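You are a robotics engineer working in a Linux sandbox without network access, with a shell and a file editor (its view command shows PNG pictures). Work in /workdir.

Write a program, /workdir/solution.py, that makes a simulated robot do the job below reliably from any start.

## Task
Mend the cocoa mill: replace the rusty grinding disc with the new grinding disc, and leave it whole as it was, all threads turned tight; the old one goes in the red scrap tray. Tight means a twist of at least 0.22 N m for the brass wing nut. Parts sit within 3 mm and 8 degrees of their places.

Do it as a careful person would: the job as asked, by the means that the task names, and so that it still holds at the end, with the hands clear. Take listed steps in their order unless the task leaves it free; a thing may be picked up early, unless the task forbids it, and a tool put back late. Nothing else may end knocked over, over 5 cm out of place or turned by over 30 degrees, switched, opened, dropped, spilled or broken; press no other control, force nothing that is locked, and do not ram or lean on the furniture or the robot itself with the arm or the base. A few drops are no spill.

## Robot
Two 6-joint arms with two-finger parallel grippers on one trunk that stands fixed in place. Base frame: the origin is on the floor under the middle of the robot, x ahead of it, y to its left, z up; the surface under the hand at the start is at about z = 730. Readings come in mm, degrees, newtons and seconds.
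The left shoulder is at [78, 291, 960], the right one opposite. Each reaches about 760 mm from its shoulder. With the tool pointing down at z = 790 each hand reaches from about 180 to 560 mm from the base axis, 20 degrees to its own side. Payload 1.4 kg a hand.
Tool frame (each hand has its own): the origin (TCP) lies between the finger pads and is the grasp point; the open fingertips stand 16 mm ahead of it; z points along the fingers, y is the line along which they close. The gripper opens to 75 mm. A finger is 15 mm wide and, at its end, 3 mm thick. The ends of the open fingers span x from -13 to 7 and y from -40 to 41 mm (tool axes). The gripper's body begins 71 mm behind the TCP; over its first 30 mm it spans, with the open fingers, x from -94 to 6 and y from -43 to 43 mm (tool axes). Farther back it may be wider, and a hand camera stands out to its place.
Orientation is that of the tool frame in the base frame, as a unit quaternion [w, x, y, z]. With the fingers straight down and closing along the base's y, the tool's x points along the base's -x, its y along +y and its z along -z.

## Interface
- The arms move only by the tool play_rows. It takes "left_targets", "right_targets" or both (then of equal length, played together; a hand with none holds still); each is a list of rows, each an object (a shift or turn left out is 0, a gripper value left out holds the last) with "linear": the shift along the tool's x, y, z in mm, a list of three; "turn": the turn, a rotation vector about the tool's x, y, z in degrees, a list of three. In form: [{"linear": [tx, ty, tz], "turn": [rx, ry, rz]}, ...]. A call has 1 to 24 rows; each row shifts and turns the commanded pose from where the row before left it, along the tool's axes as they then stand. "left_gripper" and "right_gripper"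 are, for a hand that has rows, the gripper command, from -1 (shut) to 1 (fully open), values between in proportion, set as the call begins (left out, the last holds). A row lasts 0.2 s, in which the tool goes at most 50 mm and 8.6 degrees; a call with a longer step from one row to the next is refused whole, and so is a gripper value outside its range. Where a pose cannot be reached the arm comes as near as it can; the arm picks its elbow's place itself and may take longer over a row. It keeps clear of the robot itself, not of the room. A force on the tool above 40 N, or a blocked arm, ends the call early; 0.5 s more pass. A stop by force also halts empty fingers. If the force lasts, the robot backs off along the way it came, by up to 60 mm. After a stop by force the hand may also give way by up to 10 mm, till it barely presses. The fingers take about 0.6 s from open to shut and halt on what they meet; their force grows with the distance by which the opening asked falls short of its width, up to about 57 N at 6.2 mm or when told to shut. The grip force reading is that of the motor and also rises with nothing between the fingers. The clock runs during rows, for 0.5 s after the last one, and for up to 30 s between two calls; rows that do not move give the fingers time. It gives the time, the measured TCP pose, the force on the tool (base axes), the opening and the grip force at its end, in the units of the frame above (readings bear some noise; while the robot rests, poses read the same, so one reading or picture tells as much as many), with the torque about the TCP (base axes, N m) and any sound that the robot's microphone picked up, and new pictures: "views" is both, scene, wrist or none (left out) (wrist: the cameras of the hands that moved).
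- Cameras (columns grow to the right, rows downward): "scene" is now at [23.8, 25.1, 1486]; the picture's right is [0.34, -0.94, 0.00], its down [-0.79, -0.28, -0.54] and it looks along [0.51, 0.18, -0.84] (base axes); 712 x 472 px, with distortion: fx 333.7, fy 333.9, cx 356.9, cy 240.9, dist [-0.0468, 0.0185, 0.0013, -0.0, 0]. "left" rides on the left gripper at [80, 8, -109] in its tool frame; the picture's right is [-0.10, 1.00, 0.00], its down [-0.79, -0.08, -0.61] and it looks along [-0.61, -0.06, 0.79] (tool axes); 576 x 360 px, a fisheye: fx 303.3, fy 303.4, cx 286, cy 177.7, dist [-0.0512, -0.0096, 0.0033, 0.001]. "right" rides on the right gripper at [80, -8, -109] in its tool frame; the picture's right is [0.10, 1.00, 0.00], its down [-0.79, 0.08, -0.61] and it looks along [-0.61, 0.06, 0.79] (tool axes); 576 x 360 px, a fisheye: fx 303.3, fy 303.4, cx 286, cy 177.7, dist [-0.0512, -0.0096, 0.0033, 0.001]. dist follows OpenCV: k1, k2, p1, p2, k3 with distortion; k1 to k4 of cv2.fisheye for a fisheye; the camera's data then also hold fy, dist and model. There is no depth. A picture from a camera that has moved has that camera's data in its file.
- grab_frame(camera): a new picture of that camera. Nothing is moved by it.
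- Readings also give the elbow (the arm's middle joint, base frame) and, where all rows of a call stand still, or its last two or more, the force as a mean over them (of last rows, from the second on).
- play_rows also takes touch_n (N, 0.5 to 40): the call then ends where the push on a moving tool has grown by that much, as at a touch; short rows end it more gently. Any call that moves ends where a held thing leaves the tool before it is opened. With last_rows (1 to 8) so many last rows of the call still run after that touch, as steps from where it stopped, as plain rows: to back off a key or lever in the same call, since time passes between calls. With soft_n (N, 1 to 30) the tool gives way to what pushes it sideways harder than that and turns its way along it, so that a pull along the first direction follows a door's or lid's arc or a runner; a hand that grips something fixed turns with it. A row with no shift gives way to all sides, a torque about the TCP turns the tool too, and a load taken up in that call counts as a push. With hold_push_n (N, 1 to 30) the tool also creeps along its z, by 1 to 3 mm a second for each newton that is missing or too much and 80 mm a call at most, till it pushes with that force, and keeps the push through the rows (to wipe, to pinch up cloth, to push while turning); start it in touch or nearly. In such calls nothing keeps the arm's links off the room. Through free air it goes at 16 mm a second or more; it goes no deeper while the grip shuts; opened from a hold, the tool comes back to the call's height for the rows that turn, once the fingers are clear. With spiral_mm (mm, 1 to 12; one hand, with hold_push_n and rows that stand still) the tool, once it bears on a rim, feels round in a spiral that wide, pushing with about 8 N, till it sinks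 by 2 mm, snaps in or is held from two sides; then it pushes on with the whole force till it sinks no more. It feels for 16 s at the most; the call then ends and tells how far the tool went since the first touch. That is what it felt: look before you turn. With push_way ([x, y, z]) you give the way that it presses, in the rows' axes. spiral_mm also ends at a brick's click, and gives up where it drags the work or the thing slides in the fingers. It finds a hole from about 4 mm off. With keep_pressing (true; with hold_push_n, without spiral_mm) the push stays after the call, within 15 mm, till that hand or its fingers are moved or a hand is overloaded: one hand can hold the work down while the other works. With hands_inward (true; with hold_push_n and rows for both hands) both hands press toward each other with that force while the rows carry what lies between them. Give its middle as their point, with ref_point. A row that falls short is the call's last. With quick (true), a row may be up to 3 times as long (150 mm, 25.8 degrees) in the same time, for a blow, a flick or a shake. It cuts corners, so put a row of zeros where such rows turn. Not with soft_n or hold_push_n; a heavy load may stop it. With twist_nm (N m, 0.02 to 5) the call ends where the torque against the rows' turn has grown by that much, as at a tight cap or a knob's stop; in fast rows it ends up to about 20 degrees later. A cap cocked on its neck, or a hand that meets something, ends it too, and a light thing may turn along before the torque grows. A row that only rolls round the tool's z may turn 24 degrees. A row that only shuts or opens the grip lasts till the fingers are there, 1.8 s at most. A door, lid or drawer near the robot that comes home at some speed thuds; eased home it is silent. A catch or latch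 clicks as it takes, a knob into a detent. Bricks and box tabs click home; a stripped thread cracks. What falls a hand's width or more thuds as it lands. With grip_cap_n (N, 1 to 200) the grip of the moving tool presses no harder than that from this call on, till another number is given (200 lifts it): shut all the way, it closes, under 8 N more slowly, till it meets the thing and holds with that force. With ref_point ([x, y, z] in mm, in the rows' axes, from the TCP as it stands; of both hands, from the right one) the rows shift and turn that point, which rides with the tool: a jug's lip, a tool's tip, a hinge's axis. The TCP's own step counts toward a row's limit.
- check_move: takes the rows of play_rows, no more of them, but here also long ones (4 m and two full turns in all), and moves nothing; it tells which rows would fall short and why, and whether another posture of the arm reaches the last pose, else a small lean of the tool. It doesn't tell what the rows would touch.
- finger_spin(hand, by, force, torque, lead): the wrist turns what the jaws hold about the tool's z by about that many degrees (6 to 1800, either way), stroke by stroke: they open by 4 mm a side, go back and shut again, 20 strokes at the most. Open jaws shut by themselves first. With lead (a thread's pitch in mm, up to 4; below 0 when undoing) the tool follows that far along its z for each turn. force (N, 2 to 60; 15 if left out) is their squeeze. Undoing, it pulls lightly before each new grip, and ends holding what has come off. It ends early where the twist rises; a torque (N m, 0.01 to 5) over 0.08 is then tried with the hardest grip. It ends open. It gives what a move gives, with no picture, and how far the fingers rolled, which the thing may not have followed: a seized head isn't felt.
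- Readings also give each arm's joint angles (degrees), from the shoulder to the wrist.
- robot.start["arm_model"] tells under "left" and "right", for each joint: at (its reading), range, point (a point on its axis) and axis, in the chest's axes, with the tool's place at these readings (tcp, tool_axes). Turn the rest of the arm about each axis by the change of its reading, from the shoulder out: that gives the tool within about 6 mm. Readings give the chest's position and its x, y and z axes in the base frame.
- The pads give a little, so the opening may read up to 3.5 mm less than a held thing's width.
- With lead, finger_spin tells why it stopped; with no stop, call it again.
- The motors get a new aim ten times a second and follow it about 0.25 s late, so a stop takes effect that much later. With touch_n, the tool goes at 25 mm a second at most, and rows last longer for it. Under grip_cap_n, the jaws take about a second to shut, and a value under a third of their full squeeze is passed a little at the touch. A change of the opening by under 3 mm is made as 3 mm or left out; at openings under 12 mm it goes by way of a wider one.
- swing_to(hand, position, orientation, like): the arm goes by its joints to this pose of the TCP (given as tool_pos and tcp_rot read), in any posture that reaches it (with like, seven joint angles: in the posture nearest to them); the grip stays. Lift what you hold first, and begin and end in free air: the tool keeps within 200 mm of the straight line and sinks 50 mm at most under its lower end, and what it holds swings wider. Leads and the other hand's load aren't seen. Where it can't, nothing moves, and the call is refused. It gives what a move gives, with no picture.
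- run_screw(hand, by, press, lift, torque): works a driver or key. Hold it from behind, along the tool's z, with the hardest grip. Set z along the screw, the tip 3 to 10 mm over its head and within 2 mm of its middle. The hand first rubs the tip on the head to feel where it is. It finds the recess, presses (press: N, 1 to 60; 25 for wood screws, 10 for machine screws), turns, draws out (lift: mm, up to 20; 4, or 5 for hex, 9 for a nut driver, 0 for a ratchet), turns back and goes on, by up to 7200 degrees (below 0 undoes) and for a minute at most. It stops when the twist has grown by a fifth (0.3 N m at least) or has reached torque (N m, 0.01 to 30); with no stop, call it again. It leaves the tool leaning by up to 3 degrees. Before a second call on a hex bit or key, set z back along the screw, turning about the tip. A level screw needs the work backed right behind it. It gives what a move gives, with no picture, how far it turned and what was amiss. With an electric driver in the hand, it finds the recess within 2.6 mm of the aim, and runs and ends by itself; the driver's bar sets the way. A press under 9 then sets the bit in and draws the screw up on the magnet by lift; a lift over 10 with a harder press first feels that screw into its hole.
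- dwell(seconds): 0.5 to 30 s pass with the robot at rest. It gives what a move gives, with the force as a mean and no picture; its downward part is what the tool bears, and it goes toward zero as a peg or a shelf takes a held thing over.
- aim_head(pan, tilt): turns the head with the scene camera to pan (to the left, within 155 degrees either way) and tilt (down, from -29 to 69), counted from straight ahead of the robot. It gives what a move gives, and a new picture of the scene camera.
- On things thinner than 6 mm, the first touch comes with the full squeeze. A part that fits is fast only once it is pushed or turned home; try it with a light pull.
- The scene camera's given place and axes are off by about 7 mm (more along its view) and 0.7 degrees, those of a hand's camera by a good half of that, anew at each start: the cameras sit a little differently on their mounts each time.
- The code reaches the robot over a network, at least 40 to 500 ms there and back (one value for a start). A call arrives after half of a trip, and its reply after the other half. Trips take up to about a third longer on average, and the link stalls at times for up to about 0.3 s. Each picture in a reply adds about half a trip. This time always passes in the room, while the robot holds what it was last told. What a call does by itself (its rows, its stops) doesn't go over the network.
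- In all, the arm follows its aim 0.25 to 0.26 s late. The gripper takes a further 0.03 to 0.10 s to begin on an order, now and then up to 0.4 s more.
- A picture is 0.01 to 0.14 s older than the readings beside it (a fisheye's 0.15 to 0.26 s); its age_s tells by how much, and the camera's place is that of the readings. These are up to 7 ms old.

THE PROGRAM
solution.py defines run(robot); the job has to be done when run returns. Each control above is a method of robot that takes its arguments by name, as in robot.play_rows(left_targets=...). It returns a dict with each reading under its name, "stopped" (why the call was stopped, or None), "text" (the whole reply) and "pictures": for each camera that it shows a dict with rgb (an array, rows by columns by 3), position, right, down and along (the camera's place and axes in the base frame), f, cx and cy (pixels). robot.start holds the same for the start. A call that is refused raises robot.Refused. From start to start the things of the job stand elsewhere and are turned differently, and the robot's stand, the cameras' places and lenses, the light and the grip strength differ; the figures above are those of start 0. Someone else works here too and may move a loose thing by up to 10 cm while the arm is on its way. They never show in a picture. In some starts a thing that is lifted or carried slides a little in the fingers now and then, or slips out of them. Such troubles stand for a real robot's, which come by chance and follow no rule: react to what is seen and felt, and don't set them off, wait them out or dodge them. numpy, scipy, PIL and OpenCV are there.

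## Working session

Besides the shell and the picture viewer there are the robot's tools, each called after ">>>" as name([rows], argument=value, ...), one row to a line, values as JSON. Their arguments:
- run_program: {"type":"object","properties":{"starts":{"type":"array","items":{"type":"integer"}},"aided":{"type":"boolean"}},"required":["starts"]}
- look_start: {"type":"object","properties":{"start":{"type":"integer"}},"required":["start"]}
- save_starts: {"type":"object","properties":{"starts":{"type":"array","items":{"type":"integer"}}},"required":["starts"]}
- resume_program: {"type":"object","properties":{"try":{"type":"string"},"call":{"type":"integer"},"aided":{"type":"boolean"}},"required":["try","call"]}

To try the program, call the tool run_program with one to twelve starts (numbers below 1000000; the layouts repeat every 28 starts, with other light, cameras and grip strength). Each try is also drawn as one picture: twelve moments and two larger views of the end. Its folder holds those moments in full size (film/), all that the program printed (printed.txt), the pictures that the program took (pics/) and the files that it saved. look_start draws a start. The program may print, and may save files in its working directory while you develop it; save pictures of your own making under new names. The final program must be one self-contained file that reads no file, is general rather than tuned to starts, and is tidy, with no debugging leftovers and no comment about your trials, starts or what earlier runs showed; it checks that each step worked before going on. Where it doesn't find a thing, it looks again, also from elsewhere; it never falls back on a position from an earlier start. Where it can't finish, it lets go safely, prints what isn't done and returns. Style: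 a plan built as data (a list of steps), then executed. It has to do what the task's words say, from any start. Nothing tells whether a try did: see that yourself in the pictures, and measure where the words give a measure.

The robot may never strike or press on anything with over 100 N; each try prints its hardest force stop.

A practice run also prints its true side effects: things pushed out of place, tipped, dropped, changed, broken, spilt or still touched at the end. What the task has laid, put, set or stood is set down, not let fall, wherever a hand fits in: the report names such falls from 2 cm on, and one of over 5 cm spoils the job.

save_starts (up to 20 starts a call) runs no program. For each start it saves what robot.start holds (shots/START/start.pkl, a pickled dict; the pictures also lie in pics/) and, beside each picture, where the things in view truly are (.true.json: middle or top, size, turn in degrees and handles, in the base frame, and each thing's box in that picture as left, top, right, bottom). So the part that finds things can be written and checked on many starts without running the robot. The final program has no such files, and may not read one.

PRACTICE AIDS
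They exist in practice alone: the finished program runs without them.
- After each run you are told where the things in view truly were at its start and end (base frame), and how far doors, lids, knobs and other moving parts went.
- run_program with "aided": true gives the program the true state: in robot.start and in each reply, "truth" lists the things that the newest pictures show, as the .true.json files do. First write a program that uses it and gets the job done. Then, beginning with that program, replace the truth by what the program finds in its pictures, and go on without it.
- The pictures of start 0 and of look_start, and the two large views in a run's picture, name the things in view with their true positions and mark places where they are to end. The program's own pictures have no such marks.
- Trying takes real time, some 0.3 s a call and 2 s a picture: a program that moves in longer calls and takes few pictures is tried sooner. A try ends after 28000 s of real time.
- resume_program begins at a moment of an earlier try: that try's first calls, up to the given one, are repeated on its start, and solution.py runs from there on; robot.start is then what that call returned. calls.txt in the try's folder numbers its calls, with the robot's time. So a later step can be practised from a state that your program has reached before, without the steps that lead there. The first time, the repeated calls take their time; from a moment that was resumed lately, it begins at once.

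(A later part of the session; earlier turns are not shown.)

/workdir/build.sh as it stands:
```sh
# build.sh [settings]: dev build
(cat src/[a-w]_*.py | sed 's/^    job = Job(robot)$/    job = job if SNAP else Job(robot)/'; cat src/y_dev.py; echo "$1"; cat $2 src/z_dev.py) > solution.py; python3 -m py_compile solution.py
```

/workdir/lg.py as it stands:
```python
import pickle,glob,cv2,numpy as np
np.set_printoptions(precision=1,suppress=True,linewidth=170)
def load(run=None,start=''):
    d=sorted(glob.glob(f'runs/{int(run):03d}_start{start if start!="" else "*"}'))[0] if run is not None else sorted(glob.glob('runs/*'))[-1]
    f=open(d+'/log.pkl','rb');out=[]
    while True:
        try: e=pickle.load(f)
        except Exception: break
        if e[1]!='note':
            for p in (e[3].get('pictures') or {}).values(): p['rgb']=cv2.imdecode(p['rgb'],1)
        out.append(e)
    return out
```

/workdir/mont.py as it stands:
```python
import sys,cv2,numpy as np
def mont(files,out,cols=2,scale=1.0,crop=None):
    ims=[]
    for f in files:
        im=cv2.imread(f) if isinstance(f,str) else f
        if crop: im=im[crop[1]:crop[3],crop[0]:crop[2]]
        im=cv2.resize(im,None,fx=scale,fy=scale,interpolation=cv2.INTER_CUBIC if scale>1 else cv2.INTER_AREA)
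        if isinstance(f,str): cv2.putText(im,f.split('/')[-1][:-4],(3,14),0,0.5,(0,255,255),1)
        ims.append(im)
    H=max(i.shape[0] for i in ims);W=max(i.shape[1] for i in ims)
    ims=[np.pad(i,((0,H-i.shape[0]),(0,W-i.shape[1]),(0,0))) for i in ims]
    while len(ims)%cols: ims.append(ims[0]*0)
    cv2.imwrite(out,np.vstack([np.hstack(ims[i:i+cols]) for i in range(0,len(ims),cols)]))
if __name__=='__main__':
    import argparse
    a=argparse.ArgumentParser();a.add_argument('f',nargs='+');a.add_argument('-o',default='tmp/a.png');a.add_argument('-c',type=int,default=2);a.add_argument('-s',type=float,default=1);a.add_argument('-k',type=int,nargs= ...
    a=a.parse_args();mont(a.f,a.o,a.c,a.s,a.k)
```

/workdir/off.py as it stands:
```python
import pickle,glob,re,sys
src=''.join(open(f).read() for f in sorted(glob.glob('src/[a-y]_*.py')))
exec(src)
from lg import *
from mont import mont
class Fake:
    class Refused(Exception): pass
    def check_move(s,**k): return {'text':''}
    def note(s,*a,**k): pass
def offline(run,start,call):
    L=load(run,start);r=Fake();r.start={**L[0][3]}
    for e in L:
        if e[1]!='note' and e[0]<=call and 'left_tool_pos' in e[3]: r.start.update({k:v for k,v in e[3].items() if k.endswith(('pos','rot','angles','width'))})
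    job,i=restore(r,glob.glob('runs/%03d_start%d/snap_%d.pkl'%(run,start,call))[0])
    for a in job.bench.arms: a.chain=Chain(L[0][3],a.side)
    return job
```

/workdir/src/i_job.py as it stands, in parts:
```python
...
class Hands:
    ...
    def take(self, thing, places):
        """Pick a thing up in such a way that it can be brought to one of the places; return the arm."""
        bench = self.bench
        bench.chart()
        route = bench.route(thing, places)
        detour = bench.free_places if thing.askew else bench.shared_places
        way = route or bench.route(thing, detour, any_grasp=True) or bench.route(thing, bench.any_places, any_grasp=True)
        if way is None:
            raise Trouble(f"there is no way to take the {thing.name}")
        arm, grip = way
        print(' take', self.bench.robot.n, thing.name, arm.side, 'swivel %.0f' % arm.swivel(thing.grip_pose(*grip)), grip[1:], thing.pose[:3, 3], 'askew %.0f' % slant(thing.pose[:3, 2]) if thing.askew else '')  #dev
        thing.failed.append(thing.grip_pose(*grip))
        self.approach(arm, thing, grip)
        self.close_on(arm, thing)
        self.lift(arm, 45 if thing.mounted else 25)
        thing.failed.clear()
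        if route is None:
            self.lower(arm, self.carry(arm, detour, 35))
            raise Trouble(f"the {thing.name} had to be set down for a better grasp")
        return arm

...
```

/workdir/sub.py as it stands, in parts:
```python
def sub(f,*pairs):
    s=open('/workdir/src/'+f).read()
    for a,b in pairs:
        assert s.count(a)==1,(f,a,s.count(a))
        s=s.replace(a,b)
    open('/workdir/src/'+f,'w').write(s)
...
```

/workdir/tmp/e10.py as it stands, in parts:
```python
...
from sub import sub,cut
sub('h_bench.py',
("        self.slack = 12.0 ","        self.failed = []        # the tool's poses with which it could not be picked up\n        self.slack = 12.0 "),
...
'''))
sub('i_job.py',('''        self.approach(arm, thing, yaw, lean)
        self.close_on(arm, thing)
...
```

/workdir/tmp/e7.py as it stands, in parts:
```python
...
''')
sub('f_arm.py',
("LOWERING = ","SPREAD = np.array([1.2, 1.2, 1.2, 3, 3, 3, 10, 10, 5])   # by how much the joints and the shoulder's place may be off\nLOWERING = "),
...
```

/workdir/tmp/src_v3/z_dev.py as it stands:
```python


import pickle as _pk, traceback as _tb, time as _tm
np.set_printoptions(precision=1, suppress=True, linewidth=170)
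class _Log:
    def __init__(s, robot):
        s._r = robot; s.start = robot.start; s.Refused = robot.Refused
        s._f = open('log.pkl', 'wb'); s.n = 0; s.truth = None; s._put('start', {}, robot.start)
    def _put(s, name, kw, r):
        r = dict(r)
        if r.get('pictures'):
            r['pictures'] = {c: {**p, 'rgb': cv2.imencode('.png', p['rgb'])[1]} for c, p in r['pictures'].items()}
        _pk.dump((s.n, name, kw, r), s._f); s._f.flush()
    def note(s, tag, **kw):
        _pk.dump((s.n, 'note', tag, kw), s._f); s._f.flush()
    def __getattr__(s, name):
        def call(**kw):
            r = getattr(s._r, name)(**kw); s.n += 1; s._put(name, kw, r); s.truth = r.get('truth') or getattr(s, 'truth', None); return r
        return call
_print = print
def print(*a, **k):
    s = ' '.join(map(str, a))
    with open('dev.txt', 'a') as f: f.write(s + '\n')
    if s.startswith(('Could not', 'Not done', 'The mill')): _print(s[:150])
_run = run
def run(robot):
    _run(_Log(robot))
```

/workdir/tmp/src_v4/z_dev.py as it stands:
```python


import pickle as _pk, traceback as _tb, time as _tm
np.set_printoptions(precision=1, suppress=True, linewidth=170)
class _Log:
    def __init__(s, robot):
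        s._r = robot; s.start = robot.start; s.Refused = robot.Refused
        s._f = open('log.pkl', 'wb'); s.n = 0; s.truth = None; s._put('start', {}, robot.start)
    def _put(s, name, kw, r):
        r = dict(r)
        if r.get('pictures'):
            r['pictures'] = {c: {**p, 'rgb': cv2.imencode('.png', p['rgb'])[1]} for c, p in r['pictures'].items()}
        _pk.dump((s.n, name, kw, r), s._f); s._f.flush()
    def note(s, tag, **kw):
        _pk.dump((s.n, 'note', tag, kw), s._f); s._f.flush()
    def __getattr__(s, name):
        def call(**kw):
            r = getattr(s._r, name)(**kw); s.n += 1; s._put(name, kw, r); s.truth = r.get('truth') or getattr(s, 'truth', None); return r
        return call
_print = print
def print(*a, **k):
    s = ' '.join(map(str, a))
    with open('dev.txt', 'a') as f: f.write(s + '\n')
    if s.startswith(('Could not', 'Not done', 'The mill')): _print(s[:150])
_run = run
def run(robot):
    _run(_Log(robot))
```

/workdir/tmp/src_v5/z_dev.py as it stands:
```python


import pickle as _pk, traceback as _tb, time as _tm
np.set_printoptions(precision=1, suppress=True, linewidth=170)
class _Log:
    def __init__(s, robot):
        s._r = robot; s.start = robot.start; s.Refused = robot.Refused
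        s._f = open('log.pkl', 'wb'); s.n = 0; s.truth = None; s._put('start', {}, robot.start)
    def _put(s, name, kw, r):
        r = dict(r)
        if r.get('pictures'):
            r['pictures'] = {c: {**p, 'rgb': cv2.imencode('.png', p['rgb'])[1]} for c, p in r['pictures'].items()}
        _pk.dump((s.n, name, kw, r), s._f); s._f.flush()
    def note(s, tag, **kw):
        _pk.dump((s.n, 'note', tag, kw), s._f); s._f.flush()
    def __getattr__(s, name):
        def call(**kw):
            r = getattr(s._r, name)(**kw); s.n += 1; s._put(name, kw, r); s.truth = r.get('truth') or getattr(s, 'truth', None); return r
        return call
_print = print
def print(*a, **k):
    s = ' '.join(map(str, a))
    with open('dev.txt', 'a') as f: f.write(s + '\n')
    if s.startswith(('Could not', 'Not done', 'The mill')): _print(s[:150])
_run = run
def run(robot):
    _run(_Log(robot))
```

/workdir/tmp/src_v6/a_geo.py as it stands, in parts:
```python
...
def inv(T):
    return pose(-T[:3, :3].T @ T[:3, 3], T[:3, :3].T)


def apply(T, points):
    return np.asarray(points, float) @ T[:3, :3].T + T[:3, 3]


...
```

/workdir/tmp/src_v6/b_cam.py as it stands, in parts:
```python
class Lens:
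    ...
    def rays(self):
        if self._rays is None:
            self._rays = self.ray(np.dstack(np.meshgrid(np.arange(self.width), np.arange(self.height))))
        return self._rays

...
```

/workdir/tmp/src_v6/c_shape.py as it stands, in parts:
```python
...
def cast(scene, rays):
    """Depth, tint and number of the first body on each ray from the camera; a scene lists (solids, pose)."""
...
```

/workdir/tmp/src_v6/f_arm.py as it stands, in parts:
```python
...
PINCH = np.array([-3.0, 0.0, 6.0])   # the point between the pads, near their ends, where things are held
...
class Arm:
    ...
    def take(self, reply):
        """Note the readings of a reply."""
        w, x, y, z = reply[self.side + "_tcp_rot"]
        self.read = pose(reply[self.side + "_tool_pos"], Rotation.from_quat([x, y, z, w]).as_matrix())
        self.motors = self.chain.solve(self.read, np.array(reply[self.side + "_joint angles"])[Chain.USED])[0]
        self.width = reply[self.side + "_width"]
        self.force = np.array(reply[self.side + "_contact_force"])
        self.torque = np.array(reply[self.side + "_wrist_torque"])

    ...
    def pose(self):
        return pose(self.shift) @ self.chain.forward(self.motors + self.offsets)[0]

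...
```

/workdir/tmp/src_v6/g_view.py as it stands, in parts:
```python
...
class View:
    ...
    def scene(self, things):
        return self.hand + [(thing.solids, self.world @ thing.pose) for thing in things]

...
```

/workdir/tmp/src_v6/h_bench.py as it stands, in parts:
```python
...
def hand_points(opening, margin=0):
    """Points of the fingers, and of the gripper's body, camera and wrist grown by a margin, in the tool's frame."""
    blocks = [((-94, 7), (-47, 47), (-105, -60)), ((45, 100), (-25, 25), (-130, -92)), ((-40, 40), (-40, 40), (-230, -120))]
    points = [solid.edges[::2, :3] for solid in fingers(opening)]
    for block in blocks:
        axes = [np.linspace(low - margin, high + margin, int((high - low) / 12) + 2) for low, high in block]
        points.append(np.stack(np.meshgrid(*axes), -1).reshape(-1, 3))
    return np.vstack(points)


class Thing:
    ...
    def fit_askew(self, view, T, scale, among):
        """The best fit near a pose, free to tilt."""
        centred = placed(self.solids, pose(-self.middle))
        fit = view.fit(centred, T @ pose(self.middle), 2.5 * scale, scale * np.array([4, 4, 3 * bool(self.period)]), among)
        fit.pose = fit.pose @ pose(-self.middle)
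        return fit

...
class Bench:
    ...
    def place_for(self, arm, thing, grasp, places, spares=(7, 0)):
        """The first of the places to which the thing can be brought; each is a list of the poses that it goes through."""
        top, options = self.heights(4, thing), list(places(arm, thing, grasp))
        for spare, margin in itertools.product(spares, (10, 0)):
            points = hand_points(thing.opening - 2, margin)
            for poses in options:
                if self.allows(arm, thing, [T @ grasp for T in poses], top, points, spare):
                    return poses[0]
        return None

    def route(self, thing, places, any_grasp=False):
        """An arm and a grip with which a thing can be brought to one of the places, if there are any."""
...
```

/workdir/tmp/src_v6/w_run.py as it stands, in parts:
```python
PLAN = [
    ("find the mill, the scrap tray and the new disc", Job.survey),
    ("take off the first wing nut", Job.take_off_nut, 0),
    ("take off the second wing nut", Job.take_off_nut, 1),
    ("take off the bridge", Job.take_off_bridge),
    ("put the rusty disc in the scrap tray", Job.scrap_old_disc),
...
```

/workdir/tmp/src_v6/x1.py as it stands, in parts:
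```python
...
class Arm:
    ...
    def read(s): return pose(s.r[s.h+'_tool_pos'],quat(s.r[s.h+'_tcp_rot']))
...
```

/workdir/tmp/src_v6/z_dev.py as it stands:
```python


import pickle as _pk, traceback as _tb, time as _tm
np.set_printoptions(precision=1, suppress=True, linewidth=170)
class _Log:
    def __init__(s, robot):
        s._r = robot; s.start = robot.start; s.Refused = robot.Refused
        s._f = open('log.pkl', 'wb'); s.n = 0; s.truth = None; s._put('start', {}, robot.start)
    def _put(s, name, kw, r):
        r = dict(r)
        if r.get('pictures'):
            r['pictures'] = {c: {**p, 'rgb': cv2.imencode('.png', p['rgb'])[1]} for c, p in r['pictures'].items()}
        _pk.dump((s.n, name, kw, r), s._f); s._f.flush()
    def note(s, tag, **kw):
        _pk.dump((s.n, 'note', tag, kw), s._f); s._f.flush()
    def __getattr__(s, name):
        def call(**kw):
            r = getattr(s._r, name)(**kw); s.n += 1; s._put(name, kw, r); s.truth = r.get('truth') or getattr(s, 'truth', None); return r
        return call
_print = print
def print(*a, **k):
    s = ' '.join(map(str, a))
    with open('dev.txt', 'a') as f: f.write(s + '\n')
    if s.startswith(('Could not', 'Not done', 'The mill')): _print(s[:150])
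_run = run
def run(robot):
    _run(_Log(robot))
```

```bash
cd /workdir && cat src/d_fit.py src/g_view.py
```

```text
class Photo:
    """A picture, made ready for finding edges."""

    def __init__(self, picture, lens):
        self.lens = lens
        self.rgb = cv2.GaussianBlur(picture["rgb"].astype(np.float32), (0, 0), 0.7)
        log = np.log(self.rgb + 10)
        light = np.log(self.rgb.mean(2) + 10)
        self.tint = np.dstack([log[..., 0] - log[..., 1], log[..., 1] - log[..., 2]])
        self.features = np.dstack([light, cv2.GaussianBlur(self.tint, (0, 0), 0.6)])
        self._slopes = {}

    def slopes(self, blur):
        if blur not in self._slopes:
            smooth = cv2.GaussianBlur(self.features, (0, 0), blur) * (1 + blur / 2) if blur else self.features
            self._slopes[blur] = [cv2.Sobel(smooth, -1, *d) / 8 for d in ((1, 0), (0, 1))]
        return self._slopes[blur]

    @staticmethod
    def sample(image, pixels):
        return cv2.remap(image, pixels.astype(np.float32), None, cv2.INTER_LINEAR)

    def evidence(self, outline, pixels, blur=0):
        """From 0 to 1, how much each of the pixels (edge points by trials) looks like its edge."""
        gx, gy = (self.sample(g, pixels) for g in self.slopes(blur))
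        nx, ny = (outline.normals[:, k, None, None].astype(np.float32) for k in (0, 1))
        across, along = gx * nx + gy * ny, gy * nx - gx * ny
        way = unit(outline.contrast).astype(np.float32)[:, None]
        light = np.abs(across[..., 0])
        tinted = 1.2 * (across * way).sum(-1) + 0.35 * light
        plain = 0.8 * light + 0.5 * np.hypot(across[..., 1], across[..., 2])
        e = np.where(np.linalg.norm(outline.contrast, axis=1)[:, None] > 0.2, tinted, plain)
        e = np.maximum(e - 0.5 * np.sqrt((along * along).sum(-1)), 0)
        return e / (e + 0.04)

    def score(self, outline):
        if len(outline) < 8:
            return 0.0
        return float(np.average(self.evidence(outline, outline.pixels[:, None])[:, 0], weights=outline.weights))

    def match(self, outline, reach):
        """For each edge point the offset to the best edge nearby, and the trust in it."""
        offsets = np.arange(-2 * reach - 2, 2 * reach + 2.1, 0.5)
        pixels = outline.pixels[:, None] + offsets[:, None] * outline.normals[:, None]
        e = self.evidence(outline, pixels)
        line = self.sample(self.rgb, pixels) ** 0.75
        steep = np.zeros_like(e)
        steep[:, 2:-2] = np.linalg.norm(line[:, 4:] - line[:, :-4], axis=-1)
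        peak = (steep >= np.roll(steep, 1, 1)) & (steep > np.roll(steep, -1, 1))
        peak[:, :3] = peak[:, -3:] = False
        best = np.argmax(peak * e * np.exp(-0.5 * (offsets / reach) ** 2), 1).clip(1, len(offsets) - 2)
        i = np.arange(len(best))
        a, b, c = (steep[i, best + k] for k in (-1, 0, 1))
        fine = 0.25 * (a - c) / np.minimum(a - 2 * b + c, -1e-6)
        return offsets[best] + fine.clip(-0.5, 0.5), (peak * e)[i, best] ** 2 * outline.weights


def doubt(T, shift, turn):
    """The ways in which a pose may be off: columns of (shift, turn about the camera), one sigma each.

    shift (mm) and turn (degrees) are given along and about the axes of the frame T."""
    shifts = T[:3, :3] * shift
    turns = T[:3, :3] * np.radians(turn)
    return np.block([[shifts, np.cross(T[:3, 3], turns.T).T], [np.zeros((3, 3)), turns]])


def nudged(T, twist):
    """The pose after a screw motion."""
    v, w = twist[:3], twist[3:]
    wv = np.cross(w, v)
    return pose(v + wv / 2 + np.cross(w, wv) / 6, np.degrees(w)) @ T


def pixel_rates(lens, P, ways):
    """How the pixels of the points move with each of the ways: points by 2 by ways."""
    motion = ways[:3].T[None] + np.cross(ways[3:].T[None], P[:, None])
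    return ((lens.project(P[:, None] + 0.01 * motion) - lens.project(P)[:, None]) * 100).transpose(0, 2, 1)


class Fit:
    """The pose of a body in the camera's frame, drawn onto the edges of a photo."""

    def __init__(self, photo, solids, guess, ways, others=(), z=None, reaches=(4, 3, 2, 1.5, 1.2, 1.2)):
        z = np.zeros(ways.shape[1]) if z is None else z.copy()
        self.score, self.length, self.pose, self.z = 0.0, 0.0, guess, z
        for reach in reaches:
            T = nudged(guess, ways @ z)
            outline = Outline(photo.lens, solids, T, others)
            if len(outline) < 12:
                return
            offset, trust = photo.match(outline, reach)
            J = np.einsum("ni,nik->nk", outline.normals, pixel_rates(photo.lens, apply(T, outline.points), ways))
            step = np.zeros(len(z))
            for _ in range(5):
                w = 2 * trust / (1 + ((offset - J @ step) / (0.7 * reach)) ** 2) ** 2 / max(1, reach / 2)
                H = (J.T * w) @ J + np.eye(len(z))
                step = np.linalg.solve(H, (J.T * w) @ offset - z)
            z += step
        self.pose = nudged(guess, ways @ z)
        self.outline = Outline(photo.lens, solids, self.pose, others)
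        self.score, self.length = photo.score(self.outline), self.outline.weights.sum()
        self.covariance = np.linalg.inv(H)

    @property
    def merit(self):
        return self.score - 0.002 * self.z @ self.z


def search(photo, solids, guess, ways, others=(), tries=4):
    """The best fit within three sigmas of the guess."""
    outline = Outline(photo.lens, solids, guess, others)
    if len(outline) < 12:
        return Fit(photo, solids, guess, ways, others)
    J = pixel_rates(photo.lens, apply(guess, outline.points), ways)
    across = np.einsum("ni,nik->nk", outline.normals, J)
    power, modes = np.linalg.eigh((across.T * outline.weights) @ across / outline.weights.sum())
    spread, modes = np.sqrt(np.maximum(power[::-1], 0)), modes[:, ::-1]
    pitch = 1.5
    while np.prod(2 * np.floor(3 * spread / pitch) + 1) > 6000:
        pitch *= 1.1
    axes = [np.arange(-np.floor(3 * s / pitch), np.floor(3 * s / pitch) + 1) * pitch / max(s, 1e-6) for s in spread]
    grid = np.stack(np.meshgrid(*axes), -1).reshape(-1, len(axes))
    grid = grid[(grid ** 2).sum(1) <= 11] @ modes.T
    blur = float(np.clip(round(pitch * 0.8), 1, 4))
    merit = np.concatenate([
        outline.weights @ photo.evidence(outline, outline.pixels[:, None] + (J @ part.T).transpose(0, 2, 1), blur)
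        for part in np.array_split(grid, 1 + len(grid) // 500)])
    merit = merit / outline.weights.sum() - 0.002 * (grid ** 2).sum(1)
    fits = []
    while len(fits) < tries and merit.max() > -1:
        z = grid[merit.argmax()]
        fits.append(Fit(photo, solids, guess, ways, others, z))
        merit[np.linalg.norm((grid - z) @ modes * spread, axis=1) < 2.1 * pitch] = -2
    return max(fits, key=lambda fit: fit.merit)


CELL = 3.0
GRID = np.dstack(np.meshgrid(np.arange(60, 780, CELL), np.arange(-560, 560, CELL), indexing="ij"))
TINTS = np.array([tint for name, tint in TINT.items() if name != "finger"])


def cells(points):
    """The rows and columns of the top view in which the points lie."""
    index = np.round((points[..., :2] - GRID[0, 0]) / CELL).astype(int).clip(0, np.array(GRID.shape[:2]) - 1)
    return index[..., 0], index[..., 1]


def on_table(xy, height=0.0):
    return np.concatenate([xy, np.full((*np.shape(xy)[:-1], 1), TABLE_Z + height)], -1)


def balanced(tint, on_top):
    """Tints against steel, by the table's colour, which prevails among those that on_top marks."""
    known = tint[on_top]
    table = np.median(known[known[:, 0] <= np.percentile(known[:, 0], 30)], 0)
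    for _ in range(3):
        apart = np.linalg.norm(known - table, axis=1)
        table = known[apart <= max(0.1, apart.min())].mean(0)
    return tint - table + TINT["table"][1:]


def likeness(tint):
    """The share that each of the materials has in explaining each tint."""
    like = np.exp(-np.linalg.norm(tint[..., None, :] - TINTS[:, 1:], axis=-1) / 0.05)
    return (like / like.sum(-1, keepdims=True)).astype(np.float32)


class View:
    """A picture, with what is known of where it was taken from: world carries the base frame into the camera's."""

    def __init__(self, picture, lens, world, ways, hand=()):
        self.photo, self.lens = Photo(picture, lens), lens
        self.world, self.ways, self.hand = world, ways, list(hand)

    def scene(self, things):
        return self.hand + [(thing.solids, self.world @ thing.pose) for thing in things]

    def fit(self, solids, T, shift=0.0, turn=0.0, among=()):
        """The best fit of a body near the pose T; it may be off by shift and turn, along and about its own axes."""
        own = doubt(self.world @ T, shift, turn)
        ways = np.hstack([self.ways, own[:, np.abs(own).any(0)]])
        return search(self.photo, solids, self.world @ T, ways, self.scene(among))

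    def accept(self, fit):
        """Correct the view by a fit and return the body's pose."""
        self.world = nudged(self.world, self.ways @ fit.z[:6])
        left, modes = np.linalg.eigh(fit.covariance[:6, :6])
        self.ways = self.ways @ modes * np.sqrt(np.clip(4 * left, 0, 1))
        return inv(self.world) @ fit.pose

    def top(self, height=0.0, among=()):
        """The picture's tints as from above, against steel, and where neither the hand nor a known thing hides them."""
        P = apply(self.world, on_table(GRID, height))
        pixels = self.lens.project(P)
        shown = self.lens.shows(pixels) & (unit(P)[..., 2] > 0.55) & (inv(self.world)[2, 3] - TABLE_Z
                                                                       > 0.35 * np.linalg.norm(P, axis=-1))
        shown[shown] = cast(self.scene(among), unit(P[shown]))[2] < 0
        return balanced(self.photo.sample(self.photo.features, pixels)[..., 1:], shown), shown

    def candidates(self, solids, poses, radius, among=(), count=3):
        """Shift each of the poses over the table, by up to radius, to where the body's colours fit best."""
        height = min(np.ptp(apply(poses[0], np.vstack([s.corners for s in solids]))[:, 2]) / 2, 14)
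        tint, shown = self.top(height, among)
        like = likeness(tint) * shown[..., None]
        size = max(np.linalg.norm(s.corners, axis=1).max() for s in solids) + 20
        steps = np.arange(-int(size / CELL), int(size / CELL) + 1) * CELL
        patch = np.dstack(np.meshgrid(steps, steps, indexing="ij"))
        found = []
        for T in poses:
            rays = unit(apply(self.world, on_table(patch + T[:2, 3], height))).reshape(-1, 3)
            _, seen, body = cast([(solids, self.world @ T)], rays)
            seen, body = seen.reshape(*patch.shape[:2], 3), (body == 0).reshape(patch.shape[:2])
            rim = ndimage.binary_dilation(body, iterations=3) & ~ndimage.binary_dilation(body)
            score = 0
            for k, material in enumerate(TINTS):
                weight = 0.65 * (body & (seen == material).all(-1)) / body.sum() if k else 0.35 * rim / rim.sum()
                if weight.any():
                    score = score + cv2.filter2D(like[..., k], -1, weight, borderType=cv2.BORDER_CONSTANT)
            score = score * (np.linalg.norm(GRID - T[:2, 3], axis=-1) < radius)
            for _ in range(2):
                best = np.unravel_index(score.argmax(), score.shape)
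                found.append((score[best], pose((*GRID[best], T[2, 3]), T[:3, :3])))
                score[np.linalg.norm(GRID - GRID[best], axis=-1) < 30] = 0
        return sorted(found, key=lambda item: -item[0])[:count]


class Traces:
    """Where a view shows the colour of a missing thing, though something else should be there."""

    def __init__(self, view, thing, among, bare, top):
        self.view, self.thing, self.among, self.top = view, thing, among, top
        self.table = []  #dev
        lens, camera = view.lens, inv(view.world)
        shape = (lens.height, lens.width)
        depth, tint, body = (a.reshape(shape + a.shape[1:]) for a in cast(view.scene(among), lens.rays().reshape(-1, 3)))
        self.eye, self.rays = camera[:3, 3], lens.rays() @ camera[:3, :3].T
        self.depth = np.minimum(depth, (self.eye[2] - TABLE_Z) / np.maximum(-self.rays[..., 2], 0.01))
        self.points = self.eye + self.rays * self.depth[..., None]
        shown = (self.rays[..., 2] < -0.3) & (view.photo.rgb.max(2) > 14) & ~ndimage.binary_dilation(
            tint[..., 0] < 0, iterations=4)
        like = likeness(balanced(view.photo.features[..., 1:], shown & (body < 0)))
        expected = (like * (tint[..., None, :] == TINTS).all(-1)).sum(-1)
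        gain = like[..., (TINTS == thing.solids[0].tint).all(1).argmax()] - expected
        plain = (body >= 0) | bare[cells(self.points)]
        self.gain = (np.where(plain | (gain < 0), gain, 0.15 * gain) * shown).astype(np.float32)

    def blobs(self, near, radius, count):
        """The pixels in the middle of the strongest traces within radius of a point."""
        sigma = self.view.lens.focal[0] * self.thing.size / 3 / np.linalg.norm(on_table(near[:2]) - self.eye)
        strength = cv2.GaussianBlur(np.maximum(self.gain, 0), (0, 0), sigma)
        strength *= np.linalg.norm(self.points[..., :2] - near[:2], axis=-1) < radius
        rows, columns = np.nonzero((strength == ndimage.maximum_filter(strength, int(3 * sigma))) & (strength > 0.03))
        return [(rows[k], columns[k]) for k in np.argsort(-strength[rows, columns])[:count]]

    def landings(self, R, ray):
        """Poses with the thing's middle on a ray: where it first meets something, and where it meets the table."""
        points = (self.thing.points[::2] - self.thing.middle) @ R.T
        heights = TABLE_Z - points[:, 2].min() + np.arange(0, 100, 3)
        middles = self.eye + np.outer((heights - self.eye[2]) / min(ray[2], -0.1), ray)
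        moved = middles[:, None] + points
        blocked = np.flatnonzero((self.top[cells(moved)] > moved[..., 2] + 3).any(1))
        first = blocked.max(initial=0)
        return [pose(middles[k] - R @ self.thing.middle, R) for k in {0, first * (first > 2)}]

    def cover(self, T, slack=0):
        """The traces that the thing covers at a pose, if shifted by up to slack pixels: their sum, share and shift."""
        lens, seen = self.view.lens, self.view.world @ T
        mask = np.zeros(self.gain.shape, np.uint8)
        for solid in self.thing.solids:
            corners = np.round(4 * lens.project(apply(seen, solid.corners))).astype(np.int32)
            cv2.fillConvexPoly(mask, cv2.convexHull(corners), 1, shift=2)
        x, y, w, h = cv2.boundingRect(mask)
        if w * h == 0:
            return 0.0, 0.0, np.zeros(2)
        left, top = max(x - slack, 0), max(y - slack, 0)
        window = np.s_[top:y + h + slack, left:x + w + slack]
        in_sight = self.depth[window] > np.linalg.norm(apply(seen, self.thing.middle)) - self.thing.size / 2
        sums = cv2.matchTemplate(self.gain[window] * in_sight, mask[y:y + h, x:x + w].astype(np.float32), cv2.TM_CCORR)
        _, best, _, place = cv2.minMaxLoc(sums)
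        return best, best / mask.sum(), np.add(place, (left - x, top - y))

    def explain(self, pixels, guesses):
        """The fit that best explains the traces at the pixels, trying every attitude and the guessed poses."""
        view, thing, tried = self.view, self.thing, []
        for pixel, R in itertools.product(pixels, thing.attitudes()):
            slack = int(view.lens.focal[0] * thing.size / self.depth[pixel])
            for T in self.landings(R, self.rays[pixel]):
                total, _, shift = self.cover(T, slack)
                tried.append((total, R, T[2, 3], shift + pixel[::-1]))
        tried.sort(key=lambda item: -item[0])
        upright, others = ([item for item in tried if (item[1][2, 2] > 0.1) == up] for up in (True, False))
        for _, R, z, pixel in upright[:9] + others[:12]:
            ray = inv(view.world)[:3, :3] @ view.lens.ray(pixel)
            guesses = [*guesses, min(self.landings(R, ray), key=lambda T: abs(T[2, 3] - z))]
        fits = thing.plausible(view, [thing.fit_askew(view, T, 2, self.among) for T in guesses])
        if not fits:
            return None
        covers = [self.cover(inv(view.world) @ fit.pose) for fit in fits]
        most = max(1, *(total for total, _, _ in covers))
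        self.table = sorted([(fit.score + 0.5 * c[0] / most, fit.score, c[0], c[1], inv(view.world) @ fit.pose) for fit, c in zip(fits, covers)], key=lambda r: -r[0])  #dev
        fit, (_, share, _) = max(zip(fits, covers), key=lambda item: item[0].score + 0.5 * item[1][0] / most)
        return fit if fit.score + min(0.2, share / 2) > 0.61 else None
```

```bash
cd /workdir && cat runs/038_start14/dev.txt; python3 - <<'E'
from off import *
np.set_printoptions(precision=1,suppress=True,linewidth=170)
L=load(38,14)
for i,e in enumerate(L):
    if e[1]=='play_rows' and e[2].get('quick'):
        nxt=[x for x in L[i:i+4] if x[1]=='note'][0];k=nxt[3]
        T=inv(k['world'])@k['X'];M=k['poses']['mill'];P=inv(M)@T
        print(e[0],len(e[2]['right_targets']),apply(P,PINCH),(inv(M)@k['poses']['second wing nut'])[:3,3]+(0,0,17),e[3]['right_contact_force'])
E
```

```text
== step 2 take off the second wing nut call 167
  turning 172 right 10 0
  pull 234 foot 94.7 rise 1.2
  pull 245 foot 96.0 rise 1.2
  pull 256 foot 96.2 rise 1.1
  pull 267 foot 97.0 rise 1.2
  pull 278 foot 112.5 rise 15.2
 lowered second wing nut [-1.8 -1.1  2.2] [-1.7 -1.1  4.2] tilt 0 lean 8
== step 3 take off the bridge call 291
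184 21 [ -0.3 -60.7 106.2] [  0.  -64.  106.3] [0.9, 0.6, 2.7]
192 21 [  0.4 -62.7 105.1] [  0. -64. 107.] [0.7, 0.3, 1.9]
198 21 [ -0.2 -62.4 105.3] [  0.  -64.  107.6] [0.7, 1.3, 2.1]
204 21 [  1.  -63.6 107. ] [  0.  -64.  108.2] [0.5, 0.5, 2.2]
210 21 [  0.3 -63.7 106.2] [  0.  -64.  108.8] [-1.7, 0.1, 2.2]
216 21 [ -0.2 -63.4 107.4] [  0.  -64.  109.4] [0.3, 0.5, 1.3]
222 21 [ -0.6 -63.3 108. ] [  0. -64. 110.] [0.9, -0.3, 1.9]
228 21 [ -0.2 -63.7 109.3] [  0.  -64.  110.7] [-1.0, -0.2, 1.5]
237 21 [ -1.4 -60.9 111.1] [ -0.5 -63.6 111.6] [0.7, 0.2, 2.5]
248 21 [  0.4 -62.4 112. ] [ -0.2 -64.4 111.7] [-0.4, 0.4, 1.9]
259 21 [ -1.2 -61.1 113.2] [ -0.1 -63.5 113.1] [-0.7, 1.3, 2.3]
270 21 [ -2.5 -61.  112.9] [ -0.1 -63.8 113.4] [-1.7, 0.3, 2.5]
```

```bash
cd /workdir && cat > head.txt <<'E'
"""Mend the cocoa mill: exchange its grinding disc and turn the wing nuts tight again.

The parts are known by their shapes and colours. The head's camera finds them on the table; the hands' cameras fit
them edge by edge, and so tell where the hand truly is and how it holds a part. The steps are listed in PLAN.
Lengths are in millimetres, angles in degrees, and poses are 4 x 4 matrices in the robot's base frame.
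"""
E
cat > final.sh <<'E'
(cat head.txt; cat src/[a-w]_*.py | grep -v '#dev$') > ${1:-solution.py}; python3 -m py_compile ${1:-solution.py}
E
sh final.sh tmp/final.py; wc tmp/final.py; grep -n "dev\b\|VERBOSE\|SNAP\|STOP\|LAST\|truth\|open(" tmp/final.py; awk 'length>120{print FILENAME":"FNR": "length}' tmp/final.py; python3 -m pyflakes tmp/final.py 2>&1 | head; python3 - <<'E'
import ast,re,collections
src=open('/workdir/tmp/final.py').read();t=ast.parse(src)
words=collections.Counter(re.findall(r'[A-Za-z_][A-Za-z_0-9]*',src))
defs=[n.name for n in ast.walk(t) if isinstance(n,(ast.FunctionDef,ast.ClassDef))]
print('unused defs',[d for d in defs if words[d]<2])
st=collections.Counter();ld=collections.Counter()
for n in ast.walk(t):
    if isinstance(n,ast.Attribute):(st if isinstance(n.ctx,ast.Store) else ld)[n.attr]+=1
print('attrs never read',[a for a in st if not ld[a]])
for f in ast.walk(t):
    if isinstance(f,(ast.FunctionDef,ast.Module)):
        s={n.id for n in ast.walk(f) if isinstance(n,ast.Name) and isinstance(n.ctx,ast.Store)}
        if isinstance(f,ast.FunctionDef): s|={a.arg for a in f.args.args}
        l={n.id for n in ast.walk(f) if isinstance(n,ast.Name) and isinstance(n.ctx,ast.Load)}
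        u=s-l-{'_','self'}
        if u: print(getattr(f,'name','module'),u)
E
sh build.sh
```

```text
 1975 11428 93698 tmp/final.py
tmp/final.py:789: 121
tmp/final.py:868: 124
tmp/final.py:917: 123
tmp/final.py:1407: 122
tmp/final.py:1562: 121
python3.13: No module named pyflakes
unused defs ['__len__']
attrs never read ['force']
module {'USED', 'TILTS'}
plausible {'view'}
width_in {'grasp'}
in_tray {'thing'}
on_spindle {'thing'}
on_posts {'arm', 'thing', 'grasp'}
on_stud {'thing'}
```

```bash
cd /workdir && python3 - <<'E'
from sub import *
sub('f_arm.py',('''_contact_force"])\n''','''_contact_force"])  #dev\n'''))
sub('g_view.py',('''        depth, tint, body = (a.reshape(shape + a.shape[1:]) for a in cast(view.scene(among), lens.rays().reshape(-1, 3)))
''','''        hits = cast(view.scene(among), lens.rays().reshape(-1, 3))
        depth, tint, body = (each.reshape(shape + each.shape[1:]) for each in hits)
'''))
sub('h_bench.py',('''    blocks = [((-94, 7), (-47, 47), (-105, -60)), ((45, 100), (-25, 25), (-130, -92)), ((-40, 40), (-40, 40), (-230, -120))]
''','''    blocks = [((-94, 7), (-47, 47), (-105, -60)), ((45, 100), (-25, 25), (-130, -92)),
              ((-40, 40), (-40, 40), (-230, -120))]
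'''),('''        fit = view.fit(centred, T @ pose(self.middle), 2.5 * scale, scale * np.array([4, 4, 3 * bool(self.period)]), among)
''','''        turn = np.array([4, 4, 3 * bool(self.period)])
        fit = view.fit(centred, T @ pose(self.middle), 2.5 * scale, scale * turn, among)
'''),('''The first of the places to which the thing can be brought; each is a list of the poses that it goes through.''','''The first of the places to which the thing can be brought; each lists the poses that it goes through.'''))
sub('i_job.py',('''        detour = bench.free_places if thing.askew else bench.shared_places
        way = route or bench.route(thing, detour, any_grasp=True) or bench.route(thing, bench.any_places, any_grasp=True)
''','''        detour = bench.free_places if thing.askew else bench.shared_places
        way = (route or bench.route(thing, detour, any_grasp=True)
               or bench.route(thing, bench.any_places, any_grasp=True))
'''))
E
sh final.sh tmp/final.py; awk 'length>120{print FILENAME":"FNR": "length}' tmp/final.py; sh build.sh
```

```text
(no output)
```

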